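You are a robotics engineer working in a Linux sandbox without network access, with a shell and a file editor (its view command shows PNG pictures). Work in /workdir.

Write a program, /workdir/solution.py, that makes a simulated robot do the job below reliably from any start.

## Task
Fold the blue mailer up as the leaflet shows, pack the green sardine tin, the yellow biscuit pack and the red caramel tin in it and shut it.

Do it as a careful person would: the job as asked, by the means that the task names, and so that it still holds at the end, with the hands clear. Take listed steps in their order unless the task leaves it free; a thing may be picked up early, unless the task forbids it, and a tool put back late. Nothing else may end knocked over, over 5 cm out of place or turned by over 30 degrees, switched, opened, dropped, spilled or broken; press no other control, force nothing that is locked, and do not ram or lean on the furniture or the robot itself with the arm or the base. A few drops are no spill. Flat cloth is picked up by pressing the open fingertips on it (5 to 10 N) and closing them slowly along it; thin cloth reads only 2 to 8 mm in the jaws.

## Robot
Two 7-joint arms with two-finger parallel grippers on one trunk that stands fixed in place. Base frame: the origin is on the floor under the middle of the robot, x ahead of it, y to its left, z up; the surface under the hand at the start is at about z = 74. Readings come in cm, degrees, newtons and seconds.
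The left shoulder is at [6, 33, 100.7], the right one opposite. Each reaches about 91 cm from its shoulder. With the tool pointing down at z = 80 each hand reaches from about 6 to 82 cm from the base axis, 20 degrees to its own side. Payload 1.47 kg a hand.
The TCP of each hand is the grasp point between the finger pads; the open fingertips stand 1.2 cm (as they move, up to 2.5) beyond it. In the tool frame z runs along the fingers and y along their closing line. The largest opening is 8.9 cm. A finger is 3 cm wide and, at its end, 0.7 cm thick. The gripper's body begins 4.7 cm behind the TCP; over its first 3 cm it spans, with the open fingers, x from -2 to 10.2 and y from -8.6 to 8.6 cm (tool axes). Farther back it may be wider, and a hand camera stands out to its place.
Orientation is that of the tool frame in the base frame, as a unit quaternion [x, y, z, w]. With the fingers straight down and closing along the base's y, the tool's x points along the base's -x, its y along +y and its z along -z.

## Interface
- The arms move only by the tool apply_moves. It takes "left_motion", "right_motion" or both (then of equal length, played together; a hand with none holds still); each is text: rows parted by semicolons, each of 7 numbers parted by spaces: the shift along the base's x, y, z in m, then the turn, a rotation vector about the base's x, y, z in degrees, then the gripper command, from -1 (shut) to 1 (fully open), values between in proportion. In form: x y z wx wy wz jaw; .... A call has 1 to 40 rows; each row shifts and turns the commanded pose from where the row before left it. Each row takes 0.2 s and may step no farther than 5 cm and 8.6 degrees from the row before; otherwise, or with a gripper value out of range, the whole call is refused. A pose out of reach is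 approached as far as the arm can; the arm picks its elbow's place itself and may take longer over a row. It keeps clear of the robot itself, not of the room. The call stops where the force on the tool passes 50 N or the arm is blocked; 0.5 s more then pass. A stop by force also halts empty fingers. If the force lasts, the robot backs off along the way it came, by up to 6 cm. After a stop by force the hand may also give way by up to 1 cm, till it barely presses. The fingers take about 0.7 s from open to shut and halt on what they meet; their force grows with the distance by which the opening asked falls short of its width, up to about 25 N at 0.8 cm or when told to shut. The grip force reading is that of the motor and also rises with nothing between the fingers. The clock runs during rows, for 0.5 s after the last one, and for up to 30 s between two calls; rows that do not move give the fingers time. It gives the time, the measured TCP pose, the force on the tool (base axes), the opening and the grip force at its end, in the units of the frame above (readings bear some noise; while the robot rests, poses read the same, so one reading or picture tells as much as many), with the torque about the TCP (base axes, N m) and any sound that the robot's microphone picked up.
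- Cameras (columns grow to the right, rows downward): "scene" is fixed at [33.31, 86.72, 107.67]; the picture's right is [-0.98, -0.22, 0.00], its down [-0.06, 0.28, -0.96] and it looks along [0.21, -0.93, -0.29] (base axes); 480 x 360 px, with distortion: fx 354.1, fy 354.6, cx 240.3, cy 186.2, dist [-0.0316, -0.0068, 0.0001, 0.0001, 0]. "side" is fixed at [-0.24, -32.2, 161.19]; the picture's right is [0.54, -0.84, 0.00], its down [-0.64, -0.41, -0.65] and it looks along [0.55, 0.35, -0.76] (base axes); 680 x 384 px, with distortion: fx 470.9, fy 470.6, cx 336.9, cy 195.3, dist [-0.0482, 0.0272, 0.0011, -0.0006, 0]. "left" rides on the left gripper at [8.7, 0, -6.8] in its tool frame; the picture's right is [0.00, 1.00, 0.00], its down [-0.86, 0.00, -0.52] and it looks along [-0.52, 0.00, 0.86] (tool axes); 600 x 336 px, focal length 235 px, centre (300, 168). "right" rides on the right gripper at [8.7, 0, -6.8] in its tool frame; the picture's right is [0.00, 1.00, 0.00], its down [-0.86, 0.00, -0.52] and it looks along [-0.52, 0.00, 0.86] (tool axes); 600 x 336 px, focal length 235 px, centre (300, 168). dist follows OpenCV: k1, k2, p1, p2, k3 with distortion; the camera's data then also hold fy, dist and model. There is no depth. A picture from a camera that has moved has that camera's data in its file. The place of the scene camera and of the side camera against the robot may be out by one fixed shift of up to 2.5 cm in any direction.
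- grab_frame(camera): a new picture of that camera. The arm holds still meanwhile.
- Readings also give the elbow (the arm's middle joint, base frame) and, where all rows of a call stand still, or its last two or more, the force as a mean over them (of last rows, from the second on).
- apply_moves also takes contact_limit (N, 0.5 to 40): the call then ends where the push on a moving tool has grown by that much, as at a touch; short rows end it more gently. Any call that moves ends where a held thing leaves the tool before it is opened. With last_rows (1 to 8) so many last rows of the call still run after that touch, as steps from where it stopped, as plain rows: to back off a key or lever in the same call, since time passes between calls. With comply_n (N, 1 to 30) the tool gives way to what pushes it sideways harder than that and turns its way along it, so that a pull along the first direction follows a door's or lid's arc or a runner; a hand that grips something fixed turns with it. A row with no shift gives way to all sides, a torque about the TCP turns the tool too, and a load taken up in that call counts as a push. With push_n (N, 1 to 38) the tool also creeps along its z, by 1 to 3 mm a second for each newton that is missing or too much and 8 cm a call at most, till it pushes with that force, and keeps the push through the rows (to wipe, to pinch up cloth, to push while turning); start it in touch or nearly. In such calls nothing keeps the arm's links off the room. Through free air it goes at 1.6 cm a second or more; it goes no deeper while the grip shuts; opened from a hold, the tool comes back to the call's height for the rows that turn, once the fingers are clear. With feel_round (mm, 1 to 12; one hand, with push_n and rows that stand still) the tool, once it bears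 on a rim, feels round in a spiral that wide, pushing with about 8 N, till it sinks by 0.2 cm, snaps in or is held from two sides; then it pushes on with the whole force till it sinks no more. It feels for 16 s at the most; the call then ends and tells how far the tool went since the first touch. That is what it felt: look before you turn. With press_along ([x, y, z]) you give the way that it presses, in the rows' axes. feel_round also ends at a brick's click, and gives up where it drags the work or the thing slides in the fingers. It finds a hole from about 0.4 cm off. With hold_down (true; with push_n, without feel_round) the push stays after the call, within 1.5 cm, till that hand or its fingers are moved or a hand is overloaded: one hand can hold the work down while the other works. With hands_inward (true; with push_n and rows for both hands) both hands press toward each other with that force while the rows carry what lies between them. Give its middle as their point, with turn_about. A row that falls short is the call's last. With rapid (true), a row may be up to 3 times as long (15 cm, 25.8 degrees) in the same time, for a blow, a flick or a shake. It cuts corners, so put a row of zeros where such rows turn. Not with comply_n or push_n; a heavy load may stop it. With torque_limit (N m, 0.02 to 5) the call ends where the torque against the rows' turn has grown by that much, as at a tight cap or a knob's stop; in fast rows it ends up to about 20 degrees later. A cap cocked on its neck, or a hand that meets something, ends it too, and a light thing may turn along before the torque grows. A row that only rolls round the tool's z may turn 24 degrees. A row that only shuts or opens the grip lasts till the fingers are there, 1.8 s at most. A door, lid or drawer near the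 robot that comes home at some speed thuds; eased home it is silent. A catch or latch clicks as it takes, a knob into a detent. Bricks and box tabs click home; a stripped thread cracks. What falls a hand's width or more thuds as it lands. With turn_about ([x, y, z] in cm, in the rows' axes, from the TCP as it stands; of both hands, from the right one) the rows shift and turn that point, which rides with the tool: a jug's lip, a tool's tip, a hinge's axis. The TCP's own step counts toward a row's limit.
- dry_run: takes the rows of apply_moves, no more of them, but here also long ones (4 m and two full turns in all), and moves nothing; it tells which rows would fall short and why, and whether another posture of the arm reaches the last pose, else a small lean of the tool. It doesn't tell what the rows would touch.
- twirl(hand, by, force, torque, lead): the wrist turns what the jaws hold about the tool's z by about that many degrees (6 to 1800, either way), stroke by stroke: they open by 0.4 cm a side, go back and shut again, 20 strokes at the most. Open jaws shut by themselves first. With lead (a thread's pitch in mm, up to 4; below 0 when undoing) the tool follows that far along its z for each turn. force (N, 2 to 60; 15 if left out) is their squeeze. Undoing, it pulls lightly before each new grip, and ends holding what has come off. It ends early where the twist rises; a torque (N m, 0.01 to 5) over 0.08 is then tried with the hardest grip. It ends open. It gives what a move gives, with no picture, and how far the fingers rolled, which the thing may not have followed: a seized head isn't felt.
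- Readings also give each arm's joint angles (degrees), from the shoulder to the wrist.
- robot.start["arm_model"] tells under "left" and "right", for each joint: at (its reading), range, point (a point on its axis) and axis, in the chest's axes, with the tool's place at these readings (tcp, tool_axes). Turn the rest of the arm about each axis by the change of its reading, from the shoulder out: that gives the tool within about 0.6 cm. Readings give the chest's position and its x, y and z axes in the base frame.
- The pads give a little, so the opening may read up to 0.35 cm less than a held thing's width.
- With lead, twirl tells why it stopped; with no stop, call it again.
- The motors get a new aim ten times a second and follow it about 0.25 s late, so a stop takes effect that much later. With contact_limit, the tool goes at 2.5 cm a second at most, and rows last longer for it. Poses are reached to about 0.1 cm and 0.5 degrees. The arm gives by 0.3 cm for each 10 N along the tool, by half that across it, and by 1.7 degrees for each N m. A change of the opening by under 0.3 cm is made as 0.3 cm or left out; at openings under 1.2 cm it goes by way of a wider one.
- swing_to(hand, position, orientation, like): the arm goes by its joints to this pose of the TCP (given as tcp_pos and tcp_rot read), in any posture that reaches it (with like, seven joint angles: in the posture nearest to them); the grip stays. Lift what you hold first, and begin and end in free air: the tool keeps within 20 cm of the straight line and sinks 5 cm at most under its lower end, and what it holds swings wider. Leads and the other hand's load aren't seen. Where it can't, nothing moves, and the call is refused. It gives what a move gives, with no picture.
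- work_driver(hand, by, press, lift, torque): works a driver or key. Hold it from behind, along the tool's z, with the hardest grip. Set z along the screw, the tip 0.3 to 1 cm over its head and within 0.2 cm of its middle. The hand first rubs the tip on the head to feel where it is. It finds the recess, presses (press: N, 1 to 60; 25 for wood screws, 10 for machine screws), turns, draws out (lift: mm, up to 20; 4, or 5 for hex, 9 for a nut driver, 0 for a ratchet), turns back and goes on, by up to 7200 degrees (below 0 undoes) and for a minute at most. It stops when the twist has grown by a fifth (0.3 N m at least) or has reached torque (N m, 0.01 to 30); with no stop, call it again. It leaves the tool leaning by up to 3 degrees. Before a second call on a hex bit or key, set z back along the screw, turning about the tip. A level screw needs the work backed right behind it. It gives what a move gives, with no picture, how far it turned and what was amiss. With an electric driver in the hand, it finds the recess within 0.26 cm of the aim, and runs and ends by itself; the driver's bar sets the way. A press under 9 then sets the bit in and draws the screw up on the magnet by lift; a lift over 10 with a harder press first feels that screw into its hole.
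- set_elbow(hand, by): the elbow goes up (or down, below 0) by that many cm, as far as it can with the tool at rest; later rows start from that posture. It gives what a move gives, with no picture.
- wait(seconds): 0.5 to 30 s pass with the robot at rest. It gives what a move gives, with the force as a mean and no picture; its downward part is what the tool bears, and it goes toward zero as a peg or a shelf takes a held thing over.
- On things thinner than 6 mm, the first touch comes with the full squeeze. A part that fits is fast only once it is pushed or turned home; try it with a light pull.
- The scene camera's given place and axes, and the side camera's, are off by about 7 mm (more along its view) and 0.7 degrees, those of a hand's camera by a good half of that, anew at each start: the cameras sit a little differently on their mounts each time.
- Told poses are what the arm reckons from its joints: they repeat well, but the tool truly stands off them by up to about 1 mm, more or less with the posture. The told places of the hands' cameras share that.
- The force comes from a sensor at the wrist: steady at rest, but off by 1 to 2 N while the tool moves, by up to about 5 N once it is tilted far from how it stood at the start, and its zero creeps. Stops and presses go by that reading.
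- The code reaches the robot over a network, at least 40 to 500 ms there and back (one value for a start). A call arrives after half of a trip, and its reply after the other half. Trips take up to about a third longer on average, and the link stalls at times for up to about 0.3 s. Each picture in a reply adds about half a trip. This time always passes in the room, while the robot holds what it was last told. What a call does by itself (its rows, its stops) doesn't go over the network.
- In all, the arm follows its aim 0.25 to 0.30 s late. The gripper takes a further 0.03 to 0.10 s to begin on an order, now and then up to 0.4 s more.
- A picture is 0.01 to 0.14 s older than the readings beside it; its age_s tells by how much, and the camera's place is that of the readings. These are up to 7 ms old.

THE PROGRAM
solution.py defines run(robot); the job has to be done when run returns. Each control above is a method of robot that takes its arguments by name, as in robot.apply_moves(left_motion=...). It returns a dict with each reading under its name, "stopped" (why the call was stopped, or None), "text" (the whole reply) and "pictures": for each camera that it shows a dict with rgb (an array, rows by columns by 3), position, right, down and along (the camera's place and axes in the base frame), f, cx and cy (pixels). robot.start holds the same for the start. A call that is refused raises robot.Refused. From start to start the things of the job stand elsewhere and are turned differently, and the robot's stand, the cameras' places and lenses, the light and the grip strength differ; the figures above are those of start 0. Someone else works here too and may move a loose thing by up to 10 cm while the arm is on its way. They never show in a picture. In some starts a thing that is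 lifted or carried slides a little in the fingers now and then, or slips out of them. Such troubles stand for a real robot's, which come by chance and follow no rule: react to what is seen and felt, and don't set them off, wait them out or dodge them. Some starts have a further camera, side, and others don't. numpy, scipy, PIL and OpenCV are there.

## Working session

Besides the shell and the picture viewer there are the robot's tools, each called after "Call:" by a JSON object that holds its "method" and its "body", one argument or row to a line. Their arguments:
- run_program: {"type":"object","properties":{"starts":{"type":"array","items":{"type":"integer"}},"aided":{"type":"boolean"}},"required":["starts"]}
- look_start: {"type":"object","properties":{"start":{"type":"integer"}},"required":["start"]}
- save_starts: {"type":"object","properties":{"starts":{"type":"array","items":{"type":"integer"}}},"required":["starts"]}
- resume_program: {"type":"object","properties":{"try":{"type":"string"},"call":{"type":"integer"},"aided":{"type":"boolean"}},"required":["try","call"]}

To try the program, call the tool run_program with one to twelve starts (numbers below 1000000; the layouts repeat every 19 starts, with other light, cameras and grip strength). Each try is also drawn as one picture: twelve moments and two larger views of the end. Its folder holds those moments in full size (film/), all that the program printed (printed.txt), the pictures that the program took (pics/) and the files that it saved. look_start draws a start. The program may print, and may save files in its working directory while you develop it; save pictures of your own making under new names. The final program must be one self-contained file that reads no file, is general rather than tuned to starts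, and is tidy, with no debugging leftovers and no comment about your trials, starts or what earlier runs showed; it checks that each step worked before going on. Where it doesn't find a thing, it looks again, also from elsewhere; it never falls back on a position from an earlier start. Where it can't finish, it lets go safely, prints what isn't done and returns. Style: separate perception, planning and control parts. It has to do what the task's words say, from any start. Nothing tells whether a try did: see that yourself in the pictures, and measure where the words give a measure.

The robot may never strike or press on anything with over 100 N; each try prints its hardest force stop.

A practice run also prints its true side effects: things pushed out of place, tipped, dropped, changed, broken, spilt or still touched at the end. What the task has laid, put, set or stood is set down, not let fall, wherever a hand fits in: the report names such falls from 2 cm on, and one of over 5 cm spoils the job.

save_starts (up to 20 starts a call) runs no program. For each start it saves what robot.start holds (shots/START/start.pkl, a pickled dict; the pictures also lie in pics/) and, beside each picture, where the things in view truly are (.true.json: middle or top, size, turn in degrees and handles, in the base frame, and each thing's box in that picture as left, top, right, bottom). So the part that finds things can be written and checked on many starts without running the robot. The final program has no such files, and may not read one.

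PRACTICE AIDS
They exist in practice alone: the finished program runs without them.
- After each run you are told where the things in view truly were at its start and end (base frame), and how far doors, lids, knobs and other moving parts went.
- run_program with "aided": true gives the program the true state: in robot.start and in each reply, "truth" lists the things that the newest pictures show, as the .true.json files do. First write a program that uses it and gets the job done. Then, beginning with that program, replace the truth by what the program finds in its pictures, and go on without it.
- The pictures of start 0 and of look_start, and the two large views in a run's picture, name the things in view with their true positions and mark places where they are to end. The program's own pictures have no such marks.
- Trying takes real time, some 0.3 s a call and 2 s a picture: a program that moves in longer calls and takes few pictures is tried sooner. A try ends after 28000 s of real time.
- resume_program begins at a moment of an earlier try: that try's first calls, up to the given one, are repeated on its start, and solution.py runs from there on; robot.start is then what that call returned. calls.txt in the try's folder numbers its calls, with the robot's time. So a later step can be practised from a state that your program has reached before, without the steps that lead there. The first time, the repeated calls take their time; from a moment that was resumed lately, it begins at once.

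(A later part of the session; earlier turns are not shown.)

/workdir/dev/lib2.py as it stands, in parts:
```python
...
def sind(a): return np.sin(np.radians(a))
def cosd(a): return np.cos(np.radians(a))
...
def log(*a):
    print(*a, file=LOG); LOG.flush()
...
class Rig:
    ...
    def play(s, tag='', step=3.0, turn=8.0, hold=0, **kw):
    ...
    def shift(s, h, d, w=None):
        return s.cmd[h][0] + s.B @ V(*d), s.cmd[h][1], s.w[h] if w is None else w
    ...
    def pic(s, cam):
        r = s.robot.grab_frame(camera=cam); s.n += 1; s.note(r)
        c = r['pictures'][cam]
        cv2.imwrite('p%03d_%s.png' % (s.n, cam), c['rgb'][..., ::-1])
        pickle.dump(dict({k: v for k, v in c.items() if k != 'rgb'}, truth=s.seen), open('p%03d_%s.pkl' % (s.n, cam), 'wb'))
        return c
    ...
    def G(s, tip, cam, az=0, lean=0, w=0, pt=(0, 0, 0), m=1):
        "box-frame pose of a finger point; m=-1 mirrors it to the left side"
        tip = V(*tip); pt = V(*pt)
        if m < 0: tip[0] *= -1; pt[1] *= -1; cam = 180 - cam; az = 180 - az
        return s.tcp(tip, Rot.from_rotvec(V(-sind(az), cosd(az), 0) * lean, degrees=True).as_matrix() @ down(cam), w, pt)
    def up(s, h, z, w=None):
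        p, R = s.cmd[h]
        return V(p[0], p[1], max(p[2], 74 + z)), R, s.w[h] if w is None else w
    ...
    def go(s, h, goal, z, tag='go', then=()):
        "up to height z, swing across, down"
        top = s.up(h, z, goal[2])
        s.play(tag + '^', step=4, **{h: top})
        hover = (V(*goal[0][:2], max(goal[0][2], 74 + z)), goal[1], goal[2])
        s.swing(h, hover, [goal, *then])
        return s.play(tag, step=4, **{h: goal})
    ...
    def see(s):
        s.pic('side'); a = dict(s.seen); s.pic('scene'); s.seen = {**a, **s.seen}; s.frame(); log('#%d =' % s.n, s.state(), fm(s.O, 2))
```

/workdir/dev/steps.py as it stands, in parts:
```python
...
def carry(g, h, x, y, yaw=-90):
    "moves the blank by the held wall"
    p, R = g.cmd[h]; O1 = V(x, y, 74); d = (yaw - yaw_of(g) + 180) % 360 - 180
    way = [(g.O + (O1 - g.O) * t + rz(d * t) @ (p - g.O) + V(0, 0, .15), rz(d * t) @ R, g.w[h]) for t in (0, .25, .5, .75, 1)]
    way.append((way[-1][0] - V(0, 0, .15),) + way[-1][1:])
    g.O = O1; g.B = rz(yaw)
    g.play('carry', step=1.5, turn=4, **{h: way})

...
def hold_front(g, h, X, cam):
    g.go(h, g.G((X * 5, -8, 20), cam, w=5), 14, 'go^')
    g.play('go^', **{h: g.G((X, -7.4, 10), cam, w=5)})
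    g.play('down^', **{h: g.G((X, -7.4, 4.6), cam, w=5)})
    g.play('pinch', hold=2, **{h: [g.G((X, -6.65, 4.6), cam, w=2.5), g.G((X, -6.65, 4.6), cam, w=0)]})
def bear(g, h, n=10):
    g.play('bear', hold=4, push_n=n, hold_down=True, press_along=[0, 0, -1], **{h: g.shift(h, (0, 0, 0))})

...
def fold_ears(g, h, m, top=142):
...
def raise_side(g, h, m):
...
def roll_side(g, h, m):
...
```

```bash
cd /workdir; ./L 300
```

```text
#85 = F=82 B=13 lfe=-1 rfe=-1 L=-2 lw=1 box=(43.9,24.8,74.1) y-90 t0 (43.88,24.82,74.00)
#87 swing l [-28, 55, -3, 50, 48, 104, 150] 
#89 in t=172 l:(-10.0,23.2,4.6) e(.00,.04,.02) f(-.3,-.2,.1) r:f(-0,-1,20) | F=82 B=13 lfe=-1 rfe=-1 L=-2 lw=1 
#90 sweep t=176 l:(-12.6,7.7,16.6) e(.02,-.07,-.06) f(-.7,.9,.0) r:f(0,-1,20) | F=82 B=79 rfe=-1 L=8 lw=6 
#91 back t=179 l:(-11.5,19.1,11.2) e(-.01,.02,-.04) f(-.2,-.1,.1) r:f(0,-1,20) | F=82 B=33 lfe=-1 rfe=-1 L=1 lw=2 
#93 swing r [43, 14, 0, 114, 0, 52, 133] 
#94 go t=187 r:(22.6,-.0,1.4) e(.06,-.04,-.06) f(.3,.4,.4) | B=32 rfe=-1 L=1 lw=2 box=(43.8,24.8,74.1) y-90 t0 
#97 ease t=193 r:(22.5,-.1,.1) e(-.03,-.13,.76) f(-.0,-1.3,25.4) | B=32 rfe=-1 L=1 lw=2 box=(43.8,24.8,74.2) y-90 t0 
#99 = B=32 rfe=-1 L=1 lw=2 (43.76,24.79,74.00)
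#100 over t=201 l:(-12.6,-8.2,7.6) e(.04,-.01,.24) f(.4,.6,11.5) r:f(0,-1,26) | lfe=-2 rfe=-1 lbe=-4 rbe=-4 lo=1 ro=-4 rt=1 ri=2 lw=10 box=(43.8,24.8,74.3) y-90 t1 
#102 back t=222 l:(-12.6,8.9,16.5) e(-.01,-.01,.01) f(.1,-.0,.1) r:f(-0,-1,25) | rfe=-1 lbe=-1 rbe=-1 L=8 lw=1 box=(43.8,24.8,74.2) y-90 t0 
#103 out t=224 l:(-24.0,8.9,16.5) e(.01,-.02,-.04) f(.5,-.2,.0) r:f(1,-2,26) | F=77 rfe=-1 lbe=-1 rbe=-1 lw=1 
#105 = F=77 B=79 rfe=-1 lbe=-1 rbe=-1 lw=1 (43.76,24.78,74.00)
#107 swing l [-16, -21, -18, 137, -7, 62, 60] 
#111 pinch t=236 l:(-6.0,-6.7,4.7) e(.05,-.07,.08) f(.8,.5,1.4) r:f(0,-2,26) | F=90 B=79 lfe=1 lbe=-1 rbe=-1 L=8 lw=1 
#112 bear t=238 l:(-6.0,-6.7,4.7) e(.05,-.02,.08) f(-.2,-2.5,10.3) r:f(-0,-1,25) | F=90 B=79 lfe=1 lbe=-1 rbe=-1 L=8 lw=1 
#115 = F=90 B=79 lfe=1 lbe=-1 rbe=-1 L=8 (43.78,24.78,74.00)
#117 swing r [40, 5, 6, 142, 108, 36, 129] 
#119 ear t=251 r:(7.7,-2.4,1.7) e(.04,-.04,.00) f(-.0,-.3,.9) l:f(-1,-2,9) | F=90 B=79 lfe=1 lbe=-1 rbe=-1 box=(43.9,24.9,74.2) y-90 t0 
#121 out t=257 r:(15.0,-2.0,2.0) e(.01,-.02,.02) f(-.6,-.3,.7) l:f(-1,-2,10) | F=90 B=79 lfe=1 lbe=-1 rbe=-1 box=(43.8,24.9,74.2) y-90 t0 
#123 ear t=264 r:(7.6,2.7,1.7) e(-.03,-.11,.01) f(.3,-.8,.7) l:f(-3,-1,10) | F=90 B=81 lfe=1 rbe=140 L=8 box=(43.9,24.9,74.2) y-90 t0 
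#125 out t=270 r:(15.0,1.9,2.0) e(-.04,-.10,.04) f(-.8,-.2,.7) l:f(-1,-1,10) | F=90 B=78 lfe=1 lbe=-1 rbe=79 
#127 = F=90 B=78 lfe=1 rfe=80 lbe=-1 rbe=79 L=8 box=(43.9,24.9,74.1) y-90 t0 (43.86,24.88,74.00)
#129 swing r [38, 19, 4, 119, -2, 42, -137] 
#141 off t=299 r:(20.3,.1,7.5) e(-.03,.05,-.03) f(.0,.2,.5) l:f(-4,-2,11) | F=90 B=77 lfe=1 rfe=80 lbe=-1 rbe=79 ri=19 L=8 box=(43.9,25.0,74.2) y-90 t0 
 pry ri z0 -0.09 give 0.83 0:0 A8.1 N-0.7 6:3 A6.3 N0.4 13:7 A8.5 N0.8 20:10 A7.5 N1.3 28:14 A8.6 N1.6 37:21 A7.9 N2.0 47:32 A7.3 N2.0 58:47 A8.7 N1.6
#143 in t=304 r:(20.8,.1,4.2) e(-.05,.07,.00) f(.1,-.1,.5) l:f(-3,-1,10) | F=90 B=77 lfe=1 rfe=80 lbe=-1 rbe=79 ro=5 ri=27 L=8 box=(43.9,24.9,74.2) y-90 t0 
#144 lift t=309 r:(7.7,.2,12.1) e(-.05,.21,.05) f(.7,.4,1.7) l:f(-1,0,9) | F=90 B=76 lfe=1 rfe=88 rbe=84 ro=74 ri=40 L=8 box=(44.0,24.9,74.2) y-90 t0 
#145 up t=311 r:(17.9,.2,17.9) e(-.06,.17,-.06) f(.3,.3,.7) l:f(-2,0,8) | F=90 B=76 lfe=1 rfe=84 lbe=-1 rbe=79 ro=32 ri=21 L=8 box=(43.9,24.9,74.2) y-90 t0 
#147 = F=89 B=76 lfe=1 rfe=84 lbe=-1 rbe=79 rt=1 ri=21 L=8 box=(43.9,24.9,74.1) y-90 t0 (43.93,24.90,74.00)
#148 behind t=315 r:(25.0,.2,7.0) e(-.03,.19,.03) f(-1.1,-.4,.9) l:f(-1,-2,10) | F=90 B=76 lfe=1 rfe=84 lbe=-1 rbe=79 ro=29 rt=1 ri=21 
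#149 sweep t=320 r:(11.5,.2,9.4) e(-.06,.23,-.01) f(.4,-.2,1.8) l:f(-1,-2,13) | F=90 B=74 lfe=1 rfe=90 rbe=90 ro=90 rt=9 ri=38 L=8 box=(43.9,24.9,74.2) y-90 t0 
#150 fold t=322 r:(8.7,.2,6.7) e(-.06,.15,.03) f(.7,-.1,2.2) l:f(-1,-1,9) | F=90 B=74 lfe=1 rfe=90 rbe=91 ro=90 rt=15 ri=74 L=8 
#151 roll t=324 r:(8.3,.2,5.7) e(-.27,.23,.39) f(-1.5,-.4,5.2) l:f(-1,-2,13) | F=90 B=75 lfe=1 rfe=90 rbe=90 ro=88 rt=8 ri=105 L=8 box=(43.9,24.9,74.1) y-90 t0 
#152 roll t=325 r:(8.8,.2,5.3) e(-.62,.19,1.04) f(-2.2,-2.9,13.7) l:f(-1,-1,9) | F=90 B=75 lfe=1 rfe=90 rbe=90 ro=90 rt=5 ri=120 L=8 
#153 roll t=328 r:(9.2,.2,5.1) e(-.90,.20,1.63) f(-4.6,-2.9,19.5) l:f(-0,-1,10) | F=90 B=76 lfe=1 rfe=90 rbe=90 ro=90 rt=17 ri=115 L=8 
#154 pinch t=329 r:(9.3,.2,5.0) e(-1.15,.21,1.75) f(-9.0,-1.7,19.8) l:f(-1,-1,9) | F=90 B=77 lfe=1 rfe=90 rbe=90 ro=90 rt=20 ri=115 L=8 
#156 open t=332 r:(9.2,.2,5.0) e(-1.16,.22,1.75) f(-2.6,-.3,2.1) l:f(-0,-1,9) | F=90 B=77 lfe=1 rfe=90 rbe=90 ro=90 rt=15 ri=116 L=8 
#157 up t=334 r:(10.4,.1,17.6) e(-.05,.16,.00) f(-.2,.2,.1) l:f(0,-1,10) | F=90 B=77 lfe=1 lbe=-1 rt=8 ri=67 L=7 
#159 = F=90 B=77 lfe=1 lbe=-1 rt=8 ri=67 L=7 box=(43.9,24.9,74.2) y-90 t0 (43.93,24.90,74.00)
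```

View /workdir/pics/blank2.png

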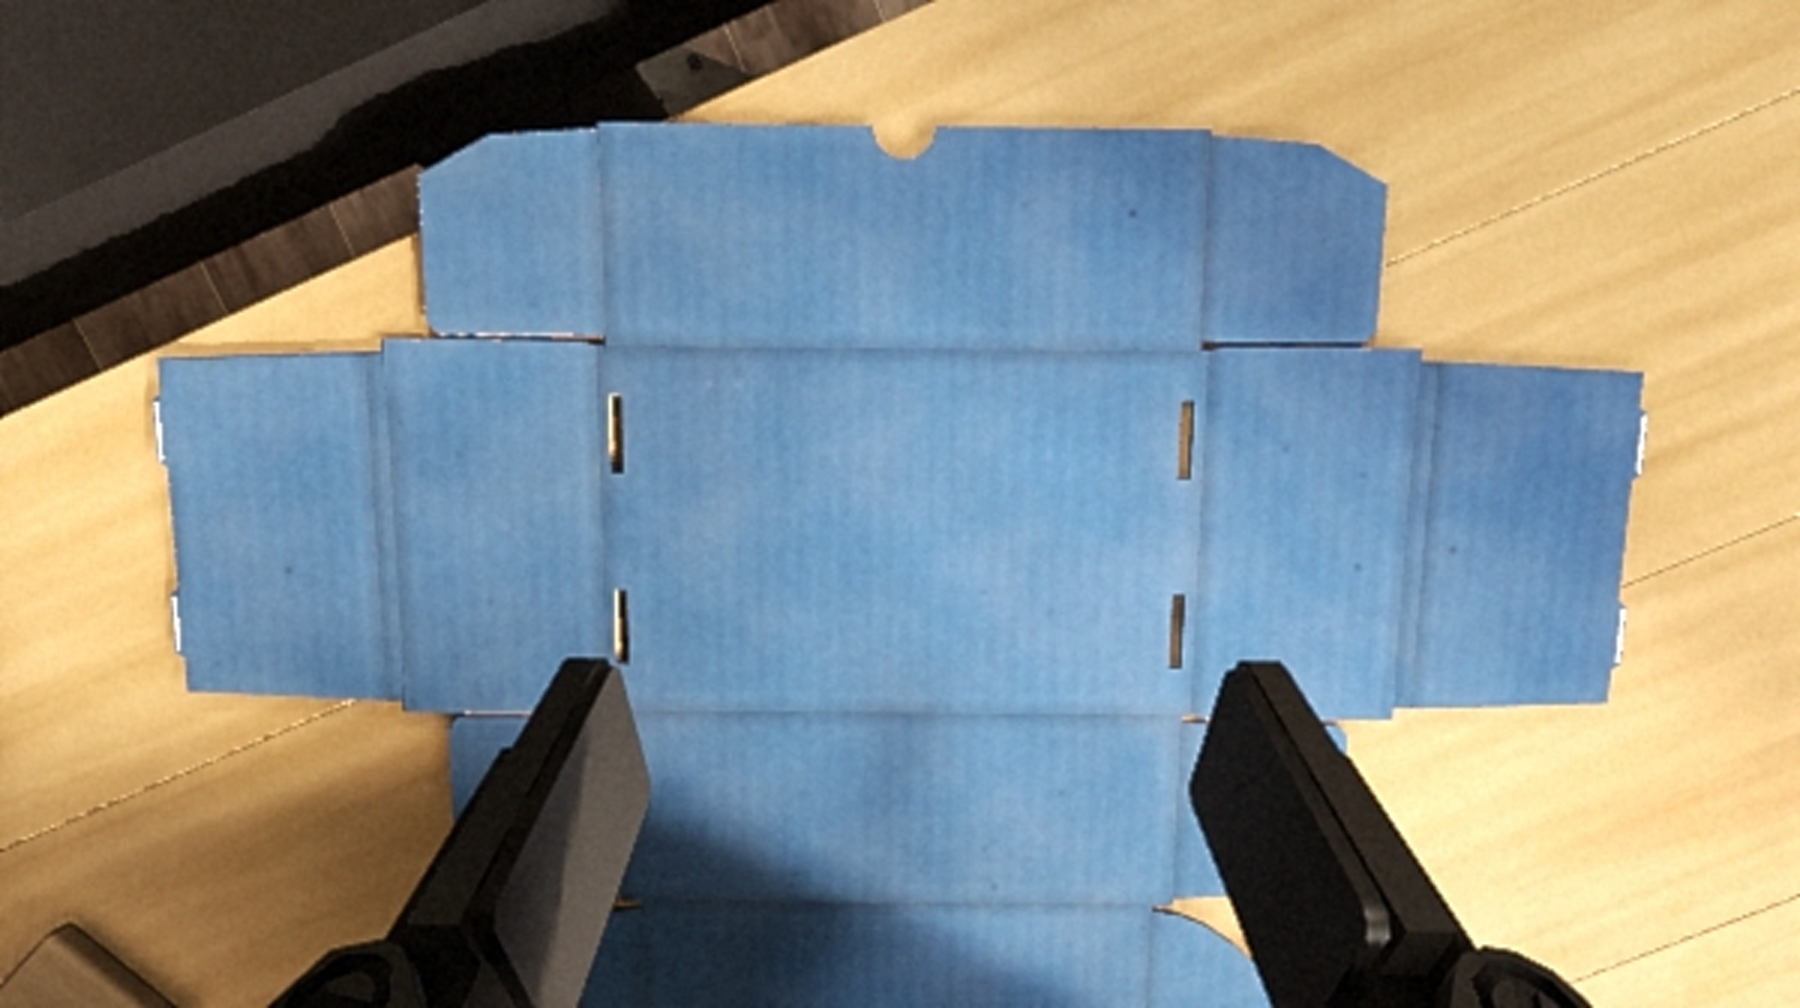

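```bash
cd /workdir; cat >> dev/steps.py <<'E'

def press_ears(g, h, m, n=15):
    at = lambda th, dz=0: g.G((10.9, 6.65 - 3.2 * sind(th) + 7.15 * cosd(th) - .33 - 3.25, .15 + 7.0 * sind(th) + 3.2 * cosd(th) + dz), 0, w=6.5, m=m)
    g.go(h, at(72, 1.2), 12, 'go^')
    g.play('touch', contact_limit=3, step=.3, **{h: g.shift(h, (0, 0, -2))})
    g.play('drag', step=.4, **{h: [at(th, -.25) for th in range(72, 91, 3)]})
    bear(g, h, n)
E
./X <<'E'
def main(robot):
    g = Rig(robot, 128); g.see()
    g.play('up^', right=[g.shift('right', (8, -2, 0)), g.shift('right', (8, -2, 10))])
    carry(g, 'left', 45.5, 27, -105); bear(g, 'left'); g.see()
    press_ears(g, 'right', 1)
    g.see()
    g.play('open^', hold=2, left=g.shift('left', (0, 0, 0), 4))
    g.play('up', left=g.up('left', 12))
    g.see()
    fold_ears(g, 'left', -1)
    g.see()
    g.go('left', g.G((24, 0, 5), 270, w=7, m=-1), 8, 'go^')
    raise_side(g, 'left', -1)
    g.see()
    roll_side(g, 'left', -1)
    g.pic('left')
    g.play('open', hold=2, left=g.shift('left', (0, 0, 0), 4))
    g.play('up', left=g.up('left', 20))
    g.see(); g.pic('left')
E
```

```text
(no output)
```

Call:
{"method": "resume_program", "body": {
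  "try": "036_start7",
  "call": 128,
  "aided": true
}}

```text
start 7: the program ran to its end; ended at 390 s after 73 calls; force stops 0; side effects: none; picture: runs/042_start7/film.png
truly, at the start (base frame, cm): blue mailer middle [53.8, 21.2, 74.1], turned -96.0 degrees; green sardine tin middle [47.0, -22.1, 76.0], turned -68.0 degrees; blue mailer inside top [54.2, 21.2, 74.3], turned -96.0 degrees; yellow biscuit pack middle [55.8, -18.5, 76.0], turned -68.0 degrees; red caramel tin middle [64.4, -15.0, 76.0], turned -68.0 degrees; blue mailer front wall middle [43.5, 22.4, 74.1], turned to 0.0 degrees (shut 90.0, open 0.0); blue mailer right front ear middle [42.2, 8.9, 74.1], turned to -0.0 degrees (shut 90.0, open 0.0); goods board middle [56.2, -18.3, 74.5], turned -68.0 degrees; blue mailer right outer wall middle [52.3, 6.7, 74.1], turned to 0.0 degrees (shut 90.0, open 0.0); blue mailer right wall top middle [51.8, 2.7, 74.1], turned to 0.0 degrees (shut 90.0, open 0.0); blue mailer right inner wall middle [51.4, -1.3, 74.1], turned to 0.0 degrees (shut 90.0, open 0.0); blue mailer left front ear middle [45.1, 35.8, 74.1], turned to -0.0 degrees (shut 90.0, open 0.0); blue mailer back wall middle [64.2, 20.1, 74.1], turned to -0.0 degrees (shut 90.0, open 0.0); blue mailer right back ear middle [62.6, 6.7, 74.1], turned to 0.0 degrees (shut 90.0, open 0.0); blue mailer left outer wall middle [55.4, 35.8, 74.1], turned to 0.0 degrees (shut 90.0, open 0.0); blue mailer left wall top middle [55.8, 39.8, 74.1], turned to 0.0 degrees (shut 90.0, open 0.0)
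truly, at the end (base frame, cm): blue mailer middle [42.0, 21.4, 74.1], turned -87.0 degrees; blue mailer inside top [42.4, 21.4, 74.3], turned -87.0 degrees; yellow biscuit pack middle [55.8, -18.5, 76.0], turned -68.0 degrees; red caramel tin middle [64.4, -15.0, 76.0], turned -68.0 degrees; blue mailer right front ear middle [38.5, 10.2, 78.1], turned to 81.1 degrees (shut 90.0, open 0.0); blue mailer right back ear middle [47.4, 10.6, 78.4], turned to 78.9 degrees (shut 90.0, open 0.0); blue mailer front wall middle [34.9, 21.0, 77.8], turned to 82.3 degrees (shut 90.0, open 0.0); blue mailer left inner wall middle [40.7, 44.1, 74.2], turned to -0.0 degrees (shut 90.0, open 0.0); blue mailer back wall middle [49.7, 21.9, 77.8], turned to 74.1 degrees (shut 90.0, open 0.0); blue mailer left wall top middle [40.9, 40.1, 74.2], turned to -0.0 degrees (shut 90.0, open 0.0); blue mailer left outer wall middle [41.2, 36.0, 74.2], turned to 0.1 degrees (shut 90.0, open 0.0); blue mailer right outer wall middle [42.9, 6.8, 74.2], turned to 0.0 degrees (shut 90.0, open 0.0); blue mailer left back ear middle [48.8, 35.3, 77.7], turned to 1.4 degrees (shut 90.0, open 0.0); blue mailer left front ear middle [37.2, 32.0, 78.1], turned to 83.4 degrees (shut 90.0, open 0.0); blue mailer lid middle [52.6, 22.0, 87.6], turned to -0.9 degrees (shut 90.0, open 0.0); blue mailer left lid wing middle [51.3, 34.5, 87.8], turned to 12.3 degrees (shut 90.0, open 0.0)
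truly, parts that move: blue mailer front wall turns from 90 (shut) to 0 (open) degrees: 0 at the start, 0 to 92 on the way, 82.3 at the end; blue mailer right front ear turns from 90 (shut) to 0 (open) degrees: -0 at the start, -0 to 87.2 on the way, 81.1 at the end; blue mailer right outer wall turns from 90 (shut) to 0 (open) degrees: 0 at the start, 0 to 0.1 on the way, 0 at the end; blue mailer right wall top turns from 90 (shut) to 0 (open) degrees: 0 at the start, -0.2 to 0 on the way, -0.2 at the end; blue mailer right inner wall turns from 90 (shut) to 0 (open) degrees: 0 at the start, 0 to 0.2 on the way, 0.2 at the end; blue mailer left front ear turns from 90 (shut) to 0 (open) degrees: -0 at the start, -1.1 to 148.9 on the way, 83.4 at the end; blue mailer back wall turns from 90 (shut) to 0 (open) degrees: -0 at the start, -0 to 90.9 on the way, 74.1 at the end; blue mailer right back ear turns from 90 (shut) to 0 (open) degrees: 0 at the start, 0 to 85.1 on the way, 78.9 at the end
```

```bash
cd /workdir; ./L 300
```

```text
#130 = F=90 B=72 lfe=-1 rfe=81 rbe=79 box=(44.0,24.5,74.2) y-92 t0 (44.04,24.50,74.00)
#132 carry t=274 l:(-5.9,-6.8,4.0) e(.04,-.15,-.28) f(1.1,-1.9,5.7) | F=91 B=70 lfe=-1 rfe=81 rbe=79 box=(45.2,26.9,74.1) y-105 t0 
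#133 bear t=276 l:(-6.0,-6.8,4.0) e(.04,-.10,-.29) f(1.9,-4.3,11.3) | F=91 B=70 lfe=-1 rfe=81 rbe=79 
#135 = F=91 B=70 lfe=-1 rfe=81 rbe=79 box=(45.2,26.9,74.2) y-105 t0 (45.24,26.94,74.00)
#137 swing r [53, 35, -1, 85, 1, 59, 156] 
#139 touch t=285 r:(10.9,2.3,7.9) e(-.04,.07,.86) f(-.3,.4,.4) l:f(2,-4,10) | F=91 B=69 lfe=-1 rfe=81 rbe=79 box=(45.3,26.9,74.2) y-105 t0 
#140 drag t=288 r:(10.9,-.1,7.2) e(.02,.02,.24) f(-.4,.6,4.3) l:f(2,-4,10) | F=91 B=87 lfe=-1 rfe=81 rbe=78 L=-3 box=(45.3,26.9,74.1) y-105 t0 
#141 bear t=290 r:(10.7,-.1,7.0) e(-.21,.07,.08) f(2.0,-1.2,14.3) l:f(1,-2,9) | F=92 B=88 lfe=-1 rfe=84 rbe=82 L=-6 
#143 = F=92 B=88 lfe=-1 rfe=84 rbe=82 L=-6 (45.30,26.94,74.00)
#145 up t=295 l:(-6.0,-6.7,9.6) e(.00,-.04,-.01) f(-.3,-.2,.2) r:f(1,-1,14) | F=92 B=89 lfe=-1 rfe=84 rbe=82 L=-7 lw=12 
#147 = F=92 B=89 lfe=-1 rfe=84 rbe=82 L=-7 lw=12 (45.30,26.94,74.00)
#149 swing l [-29, 24, -12, 113, 31, 94, 110] 
#151 ear t=305 l:(-7.6,-2.3,1.7) e(.05,.02,.02) f(-.7,1.0,-.7) r:f(2,-4,13) | F=92 B=90 lfe=149 rfe=87 rbe=85 rw=-1 box=(45.8,26.5,74.1) y-106 t0 
#153 out t=311 l:(-15.0,-2.1,2.0) e(.04,-.06,.03) f(-.1,-.2,-.1) r:f(1,-3,11) | F=92 B=91 lfe=97 rfe=87 rbe=83 rw=-1 box=(45.6,26.4,74.1) y-105 t0 
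#155 ear t=318 l:(-8.0,2.7,1.7) e(-.31,-.17,.02) f(-.1,.2,.1) | F=82 B=78 lfe=83 rfe=81 lbe=1 rbe=79 lw=12 rw=-1 box=(41.6,23.5,74.1) y-88 t0 ['stopped in row 15 (right hand): the held thing left the tool; the commanded pose is now the measured one']
#157 out t=323 l:(-15.0,2.0,2.0) e(.02,-.02,-.02) f(.1,-.1,.0) | F=82 B=75 rfe=81 lbe=1 rbe=79 lw=12 rw=-1 box=(41.6,23.5,74.1) y-87 t0 
#159 = F=82 B=75 rfe=81 lbe=1 rbe=79 lw=12 rw=-1 (41.58,23.48,74.00)
#161 swing l [-16, -3, -7, 148, 0, 35, 160] 
#173 off t=348 l:(-20.3,.0,7.7) e(.05,.01,-.05) f(-.1,.1,.0) | F=82 B=75 lfe=83 rfe=81 lbe=1 rbe=79 L=-1 lw=12 box=(41.7,22.8,74.1) y-87 t0 
 pry li z0 0.05 give 0.73 0:-0 A0.4 N-0.3 6:-0 A-0.1 N0.2 13:-0 A-0.1 N-0.0 20:-0 A-0.2 N0.0 28:-0 A-0.3 N-0.1 37:-0 A0.0 N-0.2 47:-0 A0.2 N0.1 58:-0 A0.4 N-0.1
#175 = F=82 B=75 lfe=83 rfe=81 lbe=1 rbe=79 L=-1 lw=12 (41.72,22.78,74.00)
#186 off t=368 l:(-20.4,-.1,7.6) e(-.00,-.06,-.09) f(.1,-.0,-.4) | F=82 B=74 lfe=83 rfe=81 lbe=1 rbe=79 L=-1 lw=12 box=(41.9,22.1,74.1) y-87 t0 
 pry li z0 0.03 give 0.73 0:-0 A0.6 N-0.5 6:-0 A0.2 N0.6 13:-0 A0.0 N0.6 20:-0 A0.2 N0.7 28:-0 A0.1 N0.3 37:-0 A-0.1 N0.1 47:-0 A-0.1 N0.4 58:-0 A-0.3 N0.5
#188 = F=82 B=74 lfe=83 rfe=81 lbe=1 rbe=79 L=-1 lw=12 (41.88,22.06,74.00)
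#199 off t=388 l:(-20.3,.0,7.7) e(.04,.04,-.01) f(.3,.2,-.2) | F=82 B=74 lfe=83 rfe=81 lbe=1 rbe=79 L=-1 lw=12 box=(42.0,21.4,74.1) y-87 t0 
 pry li z0 0.04 give 0.73 0:-0 A0.2 N0.1 6:-0 A0.2 N0.6 13:-0 A-0.2 N0.3 20:-0 A-0.2 N0.1 28:-0 A-0.2 N0.3 37:-0 A-0.4 N-0.0 47:-0 A-0.3 N0.4 58:-0 A-0.3 N-0.2
#201 = F=82 B=74 lfe=83 rfe=81 lbe=1 rbe=79 L=-1 lw=12 (42.04,21.40,74.00)
HALT
```

```bash
cd /workdir; cat >> dev/steps.py <<'E'
def let_go(g, h, z=12):
    g.play('open^', hold=2, **{h: g.shift(h, (0, 0, 0), 4)})
    g.play('up', **{h: g.up(h, z)})
E
sed -i 's/g.go(h, g.G((X \* 5, -8, 20), cam, w=5), 14/g.go(h, g.G((X * 4, -8, 20), cam, w=5), 14/' dev/steps.py
./X <<'E'
def main(robot):
    g = Rig(robot, 135); g.see()
    g.go('right', g.G((24, 0, 5), 270, w=7), 8, 'go^')
    raise_side(g, 'right', 1)
    hold_front(g, 'right', 6, 0); bear(g, 'right'); let_go(g, 'left')
    g.see()
    fold_ears(g, 'left', -1)
    g.see()
    g.go('left', g.G((24, 0, 5), 270, w=7, m=-1), 8, 'go^')
    raise_side(g, 'left', -1)
    g.see()
    press_ears(g, 'left', -1); let_go(g, 'right')
    g.see()
    g.go('right', g.G((25, 0, 18), 270), 18, 'go^')
    roll_side(g, 'right', 1)
    g.pic('right')
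    let_go(g, 'right', 20)
    g.see(); g.pic('right')
E
```

```text
(no output)
```

Call:
{"method": "resume_program", "body": {
  "try": "042_start7",
  "call": 135,
  "aided": true
}}

```text
start 7: the program ran to its end; ended at 458 s after 89 calls; force stops 0; side effects: gift mailer left front ear is still touched; gift mailer left back ear is still touched; gift mailer left dust is still touched; picture: runs/043_start7/film.png
truly, at the start (base frame, cm): blue mailer middle [53.8, 21.2, 74.1], turned -96.0 degrees; green sardine tin middle [47.0, -22.1, 76.0], turned -68.0 degrees; blue mailer inside top [54.2, 21.2, 74.3], turned -96.0 degrees; yellow biscuit pack middle [55.8, -18.5, 76.0], turned -68.0 degrees; red caramel tin middle [64.4, -15.0, 76.0], turned -68.0 degrees; blue mailer front wall middle [43.5, 22.4, 74.1], turned to 0.0 degrees (shut 90.0, open 0.0); blue mailer right front ear middle [42.2, 8.9, 74.1], turned to -0.0 degrees (shut 90.0, open 0.0); goods board middle [56.2, -18.3, 74.5], turned -68.0 degrees; blue mailer right outer wall middle [52.3, 6.7, 74.1], turned to 0.0 degrees (shut 90.0, open 0.0); blue mailer right wall top middle [51.8, 2.7, 74.1], turned to 0.0 degrees (shut 90.0, open 0.0); blue mailer right inner wall middle [51.4, -1.3, 74.1], turned to 0.0 degrees (shut 90.0, open 0.0); blue mailer left front ear middle [45.1, 35.8, 74.1], turned to -0.0 degrees (shut 90.0, open 0.0); blue mailer back wall middle [64.2, 20.1, 74.1], turned to -0.0 degrees (shut 90.0, open 0.0); blue mailer right back ear middle [62.6, 6.7, 74.1], turned to 0.0 degrees (shut 90.0, open 0.0); blue mailer left outer wall middle [55.4, 35.8, 74.1], turned to 0.0 degrees (shut 90.0, open 0.0); blue mailer left wall top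 middle [55.8, 39.8, 74.1], turned to 0.0 degrees (shut 90.0, open 0.0)
truly, at the end (base frame, cm): blue mailer middle [45.3, 27.4, 74.3], turned -105.0 degrees; green sardine tin middle [47.0, -22.1, 76.0], turned -68.0 degrees; blue mailer inside top [45.7, 27.3, 74.4], turned -105.0 degrees; yellow biscuit pack middle [55.8, -18.5, 76.0], turned -68.0 degrees; red caramel tin middle [64.4, -15.0, 76.0], turned -68.0 degrees; blue mailer left back ear middle [51.9, 37.2, 77.9], turned to 78.3 degrees (shut 90.0, open 0.0); blue mailer left front ear middle [44.6, 38.7, 77.7], turned to 84.6 degrees (shut 90.0, open 0.0); blue mailer left outer wall middle [49.0, 41.2, 75.5], turned to 21.3 degrees (shut 90.0, open 0.0); blue mailer left lid wing middle [56.2, 37.6, 88.1], turned to 4.1 degrees (shut 90.0, open 0.0); blue mailer left wall top middle [49.9, 44.9, 76.9], turned to 0.9 degrees (shut 90.0, open 0.0); blue mailer right lid wing middle [50.1, 13.3, 88.3], turned to 0.0 degrees (shut 90.0, open 0.0); blue mailer left inner wall middle [50.7, 47.8, 79.6], turned to 21.9 degrees (shut 90.0, open 0.0); blue mailer right inner wall middle [42.2, 15.4, 82.5], turned to 75.0 degrees (shut 90.0, open 0.0); blue mailer back wall middle [51.9, 25.7, 78.0], turned to 87.7 degrees (shut 90.0, open 0.0); blue mailer front wall middle [38.9, 29.1, 78.0], turned to 90.5 degrees (shut 90.0, open 0.0); blue mailer lid middle [53.2, 25.4, 88.1], turned to -8.4 degrees (shut 90.0, open 0.0)
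truly, parts that move: blue mailer front wall turns from 90 (shut) to 0 (open) degrees: 0 at the start, 0 to 91 on the way, 90.5 at the end; blue mailer right front ear turns from 90 (shut) to 0 (open) degrees: -0 at the start, -0 to 90.1 on the way, 89.6 at the end; blue mailer right outer wall turns from 90 (shut) to 0 (open) degrees: 0 at the start, 0 to 90.4 on the way, 89.1 at the end; blue mailer right wall top turns from 90 (shut) to 0 (open) degrees: 0 at the start, -1.3 to 54.5 on the way, 28.1 at the end; blue mailer right inner wall turns from 90 (shut) to 0 (open) degrees: 0 at the start, 0 to 134.4 on the way, 75 at the end; blue mailer left front ear turns from 90 (shut) to 0 (open) degrees: -0 at the start, -1.1 to 140.1 on the way, 84.6 at the end; blue mailer back wall turns from 90 (shut) to 0 (open) degrees: -0 at the start, -0 to 87.7 on the way, 87.7 at the end; blue mailer right back ear turns from 90 (shut) to 0 (open) degrees: 0 at the start, 0 to 90.1 on the way, 89.5 at the end
```

```bash
cd /workdir; ./L 300
```

```text
#137 = F=91 B=70 lfe=-1 rfe=81 rbe=79 box=(45.3,26.9,74.2) y-105 t0 (45.27,26.94,74.00)
#139 swing r [46, 16, 3, 122, -1, 41, -116] 
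#151 off t=306 r:(20.5,-.0,7.7) e(.02,-.03,-.09) f(.3,.1,.1) l:f(-4,-2,9) | F=90 B=70 lfe=-1 rfe=81 rbe=79 rt=-1 ri=18 box=(45.5,27.1,74.2) y-105 t0 
 pry ri z0 -0.09 give 0.90 0:0 A7.3 N-1.2 6:3 A6.0 N0.3 13:6 A8.7 N1.2 20:10 A7.5 N1.2 28:13 A8.4 N2.3 37:21 A8.4 N2.2 47:32 A9.4 N2.1 58:44 A5.9 N2.2
#153 in t=311 r:(20.8,-.0,4.3) e(-.06,-.05,.04) f(-.0,-.3,.4) l:f(-2,-2,10) | F=90 B=70 lfe=-1 rfe=81 rbe=79 ro=5 rt=4 ri=26 
#154 lift t=317 r:(7.8,.1,12.1) e(.05,.09,.02) f(1.1,.3,1.8) l:f(0,-2,12) | F=90 lfe=-1 rfe=89 rbe=84 ro=76 rt=9 ri=35 box=(45.6,27.1,74.1) y-105 t0 
#155 up t=319 r:(18.0,.1,18.0) e(.01,.04,.02) f(-.4,.1,.4) l:f(-0,-2,12) | F=90 B=69 lfe=-1 rfe=85 rbe=79 rt=1 ri=19 box=(45.6,27.1,74.2) y-105 t0 
#157 swing r [44, -1, 12, 118, 0, 62, 162] 
#161 pinch t=333 r:(6.0,-6.5,4.6) e(.03,.15,.06) f(3.3,2.6,2.0) l:f(1,-2,10) | F=90 B=69 lfe=-1 rfe=85 rbe=79 ro=32 rt=1 ri=19 box=(45.5,27.0,74.2) y-105 t0 
#162 bear t=335 r:(6.0,-6.5,4.6) e(.00,.13,.04) f(7.7,1.4,11.1) l:f(-2,-2,9) | F=90 B=69 lfe=-1 rfe=85 rbe=79 ro=32 rt=1 ri=19 
#164 up t=339 l:(-6.1,-6.7,9.7) e(-.07,-.09,.09) f(-.1,-.0,-.1) r:f(4,1,12) | F=90 B=69 lfe=-1 rfe=84 rbe=79 ro=32 rt=1 ri=19 box=(45.4,27.3,74.1) y-105 t0 
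#166 = F=90 B=69 lfe=-1 rfe=84 rbe=79 ro=31 rt=1 ri=19 lw=12 (45.40,27.32,74.00)
#168 swing l [-30, 24, -12, 112, 31, 94, 110] 
#170 ear t=349 l:(-7.6,-2.3,1.7) e(.10,-.01,.02) f(-.6,.7,-.5) r:f(1,1,10) | F=90 B=69 lfe=140 rfe=84 rbe=79 ro=31 rt=1 ri=19 box=(45.4,27.3,74.2) y-105 t0 
#172 out t=355 l:(-15.0,-2.1,2.0) e(.02,-.06,-.03) f(.0,.3,-.3) r:f(3,1,11) | F=90 B=69 lfe=80 rfe=84 rbe=79 ro=31 rt=1 ri=19 box=(45.3,27.3,74.2) y-105 t0 
#174 ear t=362 l:(-7.6,2.8,1.7) e(.01,-.04,.01) f(-.9,.2,.5) r:f(3,0,9) | F=90 B=74 lfe=79 rfe=85 lbe=141 rbe=79 ro=31 rt=1 lw=12 box=(45.3,27.3,74.1) y-105 t0 
#176 out t=368 l:(-15.0,2.0,2.0) e(.03,-.01,.00) f(.4,.6,.3) r:f(1,0,8) | F=90 lfe=79 rfe=85 lbe=80 rbe=79 ro=31 rt=1 ri=19 lw=12 
#178 = F=90 lfe=79 rfe=85 lbe=80 rbe=79 ro=31 rt=1 lw=12 (45.31,27.32,74.00)
#180 swing l [-16, 16, -5, 124, 2, 41, 143] 
#192 off t=392 l:(-20.4,-.0,7.7) e(-.03,-.00,.01) f(.1,.4,-.2) r:f(1,0,7) | F=90 lfe=79 rfe=85 lbe=80 rbe=79 lt=-1 li=19 ro=31 rt=1 lw=12 
 pry li z0 0.03 give 1.12 0:1 A6.9 N-0.5 6:4 A6.9 N0.1 13:8 A6.8 N0.2 20:11 A6.7 N0.8 28:15 A8.1 N1.1 37:23 A7.4 N0.9 47:33 A7.7 N1.4 58:46 A8.1 N1.3
#194 in t=397 l:(-20.8,-.0,4.2) e(.03,-.00,.00) f(-.5,-.0,-.2) r:f(4,0,11) | F=90 lfe=79 rfe=85 lbe=80 rbe=79 lo=5 lt=4 li=27 ro=31 rt=1 ri=19 box=(45.2,27.3,74.1) y-105 t0 
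#195 lift t=402 l:(-7.7,-.0,12.1) e(-.01,-.01,.07) f(-.4,.5,1.8) r:f(1,-0,9) | F=89 lfe=88 rfe=82 lbe=82 rbe=79 lo=71 lt=12 li=44 ro=24 lw=12 box=(45.3,27.3,74.1) y-105 t0 
#196 up t=404 l:(-18.0,-.1,18.0) e(.00,-.07,.01) f(.1,.0,-.3) r:f(2,-0,9) | F=89 B=71 lfe=84 rfe=82 rbe=79 lt=1 li=22 ro=24 rt=1 ri=19 lw=12 box=(45.3,27.3,74.2) y-105 t0 
#198 = F=90 B=71 lfe=84 rfe=82 lbe=80 rbe=79 lo=30 lt=1 li=22 ro=24 rt=1 ri=19 lw=12 (45.26,27.28,74.00)
#200 swing l [-7, 4, 1, 131, 0, 45, 70] 
#202 touch t=413 l:(-10.9,2.2,7.9) e(.01,.00,.86) f(-.0,.4,.4) r:f(0,-0,10) | F=90 B=72 lfe=84 rfe=83 lbe=80 rbe=79 lo=30 li=22 ro=24 rt=1 lw=12 box=(45.2,27.3,74.2) y-105 t0 
#203 drag t=416 l:(-10.9,.2,7.3) e(-.03,.32,.39) f(1.3,.9,5.4) r:f(0,0,9) | F=90 B=86 lfe=84 rfe=83 lbe=79 rbe=79 lo=30 li=22 ro=24 rt=1 L=-6 lw=7 box=(45.2,27.3,74.1) y-105 t0 
#204 bear t=418 l:(-11.0,.3,7.3) e(-.06,.36,.34) f(3.7,-1.6,14.5) r:f(1,0,10) | F=90 B=86 lfe=84 rfe=83 lbe=79 rbe=79 lo=28 li=22 ro=23 rt=1 L=-7 lw=6 
#206 up t=422 r:(6.4,-6.6,9.5) e(.10,-.00,-.13) f(.0,.0,-.2) l:f(1,-1,14) | F=90 B=87 lfe=84 rfe=84 lbe=78 rbe=79 lo=26 li=22 ro=23 rt=1 L=-7 lw=6 box=(45.2,27.3,74.3) y-105 t1 
#208 = F=90 B=87 lfe=84 rfe=84 lbe=78 rbe=79 lo=26 lt=1 li=22 L=-7 lw=6 (45.24,27.31,74.00)
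#210 swing r [39, 5, 9, 115, -1, 60, -117] 
#212 behind t=436 r:(25.1,-.0,7.1) e(.08,-.02,.06) f(-.5,-.5,.1) l:f(1,-1,14) | F=90 B=87 lfe=84 lbe=78 lo=24 lt=1 li=22 ro=23 rt=1 ri=19 lw=5 box=(45.3,27.3,74.3) y-105 t1 
#213 sweep t=440 r:(11.6,.0,9.4) e(.07,.03,.02) f(.3,-.5,1.5) l:f(2,-1,15) | lfe=84 rfe=90 lbe=78 rbe=90 lo=23 lt=1 ro=90 rt=9 ri=35 lw=4 box=(45.3,27.3,74.2) y-105 t0 
#214 fold t=442 r:(8.8,.0,6.8) e(.05,.03,.09) f(1.4,-.5,2.4) l:f(2,-1,15) | lfe=84 rfe=90 lbe=78 rbe=90 lo=22 lt=1 li=22 ro=90 rt=20 ri=68 lw=4 box=(45.3,27.4,74.2) y-105 t0 
#215 roll t=444 r:(8.6,-.0,5.3) e(.03,-.01,.09) f(-.3,.2,2.0) l:f(2,-1,15) | lfe=84 rfe=90 lbe=78 rbe=90 lo=22 lt=1 li=22 ro=89 rt=20 ri=98 lw=4 box=(45.3,27.4,74.1) y-105 t0 
#216 roll t=446 r:(9.5,.0,4.2) e(.03,.03,.11) f(-.0,.5,2.1) l:f(2,-2,15) | lfe=84 rfe=90 lbe=78 rbe=90 lo=22 lt=1 li=22 ro=89 rt=18 ri=128 lw=4 
#217 roll t=448 r:(9.9,.0,3.9) e(-.17,.04,.53) f(-.8,.2,5.9) l:f(2,-1,14) | lfe=84 rfe=90 lbe=78 rbe=90 lo=22 lt=1 li=22 ro=90 rt=26 ri=134 lw=4 
#218 pinch t=451 r:(10.4,.0,3.5) e(-.06,.02,.40) f(.1,1.1,4.7) l:f(2,-2,15) | lfe=84 rfe=90 lbe=78 rbe=90 lo=22 lt=1 li=22 ro=90 rt=51 ri=126 lw=4 
#221 up t=456 r:(10.5,-.0,17.6) e(.07,-.02,-.04) f(.4,.4,-.1) l:f(0,-1,14) | F=90 B=88 lfe=84 lbe=78 lo=21 lt=1 li=22 rt=28 ri=75 L=-8 lw=4 box=(45.3,27.4,74.3) y-105 t1 
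#223 = F=90 B=88 lfe=85 lbe=78 lo=21 lt=1 li=22 rt=28 ri=75 L=-8 lw=4 (45.31,27.36,74.00)
```

```bash
cd /workdir; ./X <<'E'
def main(robot):
    g = Rig(robot, 218); h = 'right'
    log(robot.start['right_grip_width'], robot.start['right_finger_force'])
    for z in (2.8, 2.3, 1.8, 1.3, .8):
        g.play('down', step=.3, hold=1, right=g.G((10.47, 0, z), 270))
        log(g.last['right_grip_width'], g.last['right_finger_force'])
        if g.last['stopped']: break
    g.pic('right')
    let_go(g, 'right', 20)
    g.see(); g.pic('right')
E
```

```text
(no output)
```

Call:
{"method": "resume_program", "body": {
  "try": "043_start7",
  "call": 218,
  "aided": true
}}

```text
start 7: the program ran to its end; ended at 465 s after 11 calls; force stops 0; side effects: gift mailer left front ear is still touched; gift mailer left back ear is still touched; gift mailer left dust is still touched; picture: runs/044_start7/film.png
truly, at the start (base frame, cm): blue mailer middle [53.8, 21.2, 74.1], turned -96.0 degrees; green sardine tin middle [47.0, -22.1, 76.0], turned -68.0 degrees; blue mailer inside top [54.2, 21.2, 74.3], turned -96.0 degrees; yellow biscuit pack middle [55.8, -18.5, 76.0], turned -68.0 degrees; red caramel tin middle [64.4, -15.0, 76.0], turned -68.0 degrees; blue mailer front wall middle [43.5, 22.4, 74.1], turned to 0.0 degrees (shut 90.0, open 0.0); blue mailer right front ear middle [42.2, 8.9, 74.1], turned to -0.0 degrees (shut 90.0, open 0.0); goods board middle [56.2, -18.3, 74.5], turned -68.0 degrees; blue mailer right outer wall middle [52.3, 6.7, 74.1], turned to 0.0 degrees (shut 90.0, open 0.0); blue mailer right wall top middle [51.8, 2.7, 74.1], turned to 0.0 degrees (shut 90.0, open 0.0); blue mailer right inner wall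 middle [51.4, -1.3, 74.1], turned to 0.0 degrees (shut 90.0, open 0.0); blue mailer left front ear middle [45.1, 35.8, 74.1], turned to -0.0 degrees (shut 90.0, open 0.0); blue mailer back wall middle [64.2, 20.1, 74.1], turned to -0.0 degrees (shut 90.0, open 0.0); blue mailer right back ear middle [62.6, 6.7, 74.1], turned to 0.0 degrees (shut 90.0, open 0.0); blue mailer left outer wall middle [55.4, 35.8, 74.1], turned to 0.0 degrees (shut 90.0, open 0.0); blue mailer left wall top middle [55.8, 39.8, 74.1], turned to 0.0 degrees (shut 90.0, open 0.0)
truly, at the end (base frame, cm): blue mailer middle [45.4, 27.4, 74.2], turned -105.0 degrees; green sardine tin middle [47.0, -22.1, 76.0], turned -68.0 degrees; blue mailer inside top [45.8, 27.3, 74.4], turned -105.0 degrees; yellow biscuit pack middle [55.8, -18.5, 76.0], turned -68.0 degrees; red caramel tin middle [64.4, -15.0, 76.0], turned -68.0 degrees; blue mailer left back ear middle [51.9, 37.2, 77.9], turned to 78.9 degrees (shut 90.0, open 0.0); blue mailer left front ear middle [44.7, 38.8, 77.7], turned to 84.9 degrees (shut 90.0, open 0.0); blue mailer left outer wall middle [49.0, 41.3, 75.5], turned to 20.8 degrees (shut 90.0, open 0.0); blue mailer left lid wing middle [56.3, 37.6, 88.1], turned to 4.2 degrees (shut 90.0, open 0.0); blue mailer left wall top middle [50.0, 45.0, 76.9], turned to 0.9 degrees (shut 90.0, open 0.0); blue mailer right lid wing middle [50.1, 13.3, 88.3], turned to 0.0 degrees (shut 90.0, open 0.0); blue mailer left inner wall middle [50.8, 47.9, 79.5], turned to 21.9 degrees (shut 90.0, open 0.0); blue mailer right inner wall middle [42.3, 15.7, 82.0], turned to 75.1 degrees (shut 90.0, open 0.0); blue mailer back wall middle [52.0, 25.7, 78.0], turned to 87.9 degrees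 (shut 90.0, open 0.0); blue mailer front wall middle [39.0, 29.1, 78.0], turned to 90.7 degrees (shut 90.0, open 0.0); blue mailer right wall top middle [41.5, 12.4, 80.5], turned to 35.4 degrees (shut 90.0, open 0.0)
truly, parts that move: blue mailer front wall turns from 90 (shut) to 0 (open) degrees: 0 at the start, 0 to 91 on the way, 90.7 at the end; blue mailer right front ear turns from 90 (shut) to 0 (open) degrees: -0 at the start, -0 to 90.1 on the way, 89.6 at the end; blue mailer right outer wall turns from 90 (shut) to 0 (open) degrees: 0 at the start, 0 to 90.4 on the way, 90 at the end; blue mailer right wall top turns from 90 (shut) to 0 (open) degrees: 0 at the start, -1.3 to 69.2 on the way, 35.4 at the end; blue mailer right inner wall turns from 90 (shut) to 0 (open) degrees: 0 at the start, 0 to 134.4 on the way, 75.1 at the end; blue mailer left front ear turns from 90 (shut) to 0 (open) degrees: -0 at the start, -1.1 to 140.1 on the way, 84.9 at the end; blue mailer back wall turns from 90 (shut) to 0 (open) degrees: -0 at the start, -0 to 87.9 on the way, 87.9 at the end; blue mailer right back ear turns from 90 (shut) to 0 (open) degrees: 0 at the start, 0 to 90.1 on the way, 89.6 at the end
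```

```bash
cd /workdir; ./L 300
```

```text
1.08 28.0
#219 down t=452 r:(10.6,-.0,3.5) e(.07,-.03,.71) f(10.1,-3.0,17.3) l:f(2,-1,15) | lfe=84 rfe=90 lbe=78 rbe=90 lo=21 lt=1 li=22 ro=90 rt=59 ri=121 lw=4 box=(45.3,27.4,74.1) y-105 t0 
0.92 27.9
#220 down t=454 r:(10.6,-.0,3.4) e(.07,-.03,1.20) f(15.3,-4.5,25.7) l:f(1,-1,15) | lfe=84 rfe=90 lbe=78 rbe=90 lo=21 lt=1 li=22 ro=90 rt=59 ri=120 lw=4 
0.92 27.6
#221 down t=455 r:(10.4,.0,3.4) e(-.04,.03,1.65) f(15.9,-3.6,32.0) l:f(0,-1,14) | lfe=85 rfe=90 lbe=79 rbe=90 lo=22 lt=1 li=22 ro=90 rt=60 ri=120 lw=4 box=(45.4,27.5,74.1) y-105 t0 
0.92 27.9
#222 down t=457 r:(10.4,.1,3.2) e(-.04,.05,1.93) f(17.9,-4.2,37.2) l:f(-0,-1,14) | lfe=85 rfe=90 lbe=79 rbe=90 lo=22 lt=1 li=22 ro=90 rt=60 ri=119 lw=4 
0.92 28.4
#223 down t=458 r:(10.4,.1,2.7) e(-.06,.12,1.93) f(19.4,-4.3,37.1) l:f(-0,-1,14) | lfe=85 rfe=90 lbe=79 rbe=90 lo=22 lt=1 li=22 ro=90 rt=61 ri=119 lw=4 
0.92 27.8
#226 up t=463 r:(10.6,-.1,17.2) e(.11,-.08,-.37) f(-.2,.4,.1) l:f(0,-1,14) | F=91 B=88 lfe=85 lbe=79 lo=21 lt=1 li=22 rt=35 ri=75 lw=4 box=(45.4,27.4,74.2) y-105 t0 
#228 = F=91 B=88 lfe=85 lbe=79 lo=21 lt=1 li=22 rt=35 ri=75 L=-9 lw=4 (45.39,27.41,74.00)
```

```bash
cd /workdir; ./X <<'E'
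def main(robot):
    g = Rig(robot, 218); h = 'right'
    g.play('loosen', hold=2, right=g.G((10.47, 0, 3.5), 270, w=1.4))
    g.play('touch down', step=.4, contact_limit=6, right=g.G((10.47, 0, .45), 270, w=1.4))
    log(g.last['right_grip_width'], g.last['right_finger_force'])
    for z in (.3, .3, .3):
        g.play('down', step=.3, hold=1, right=g.shift(h, (0, 0, -z)))
        if g.last['stopped']: break
    g.pic('right')
    g.play('shut', hold=2, right=g.shift(h, (0, 0, 0), 0))
    log(g.last['right_grip_width'], g.last['right_finger_force'])
    let_go(g, 'right', 20)
    g.see(); g.pic('right')
E
```

```text
(no output)
```

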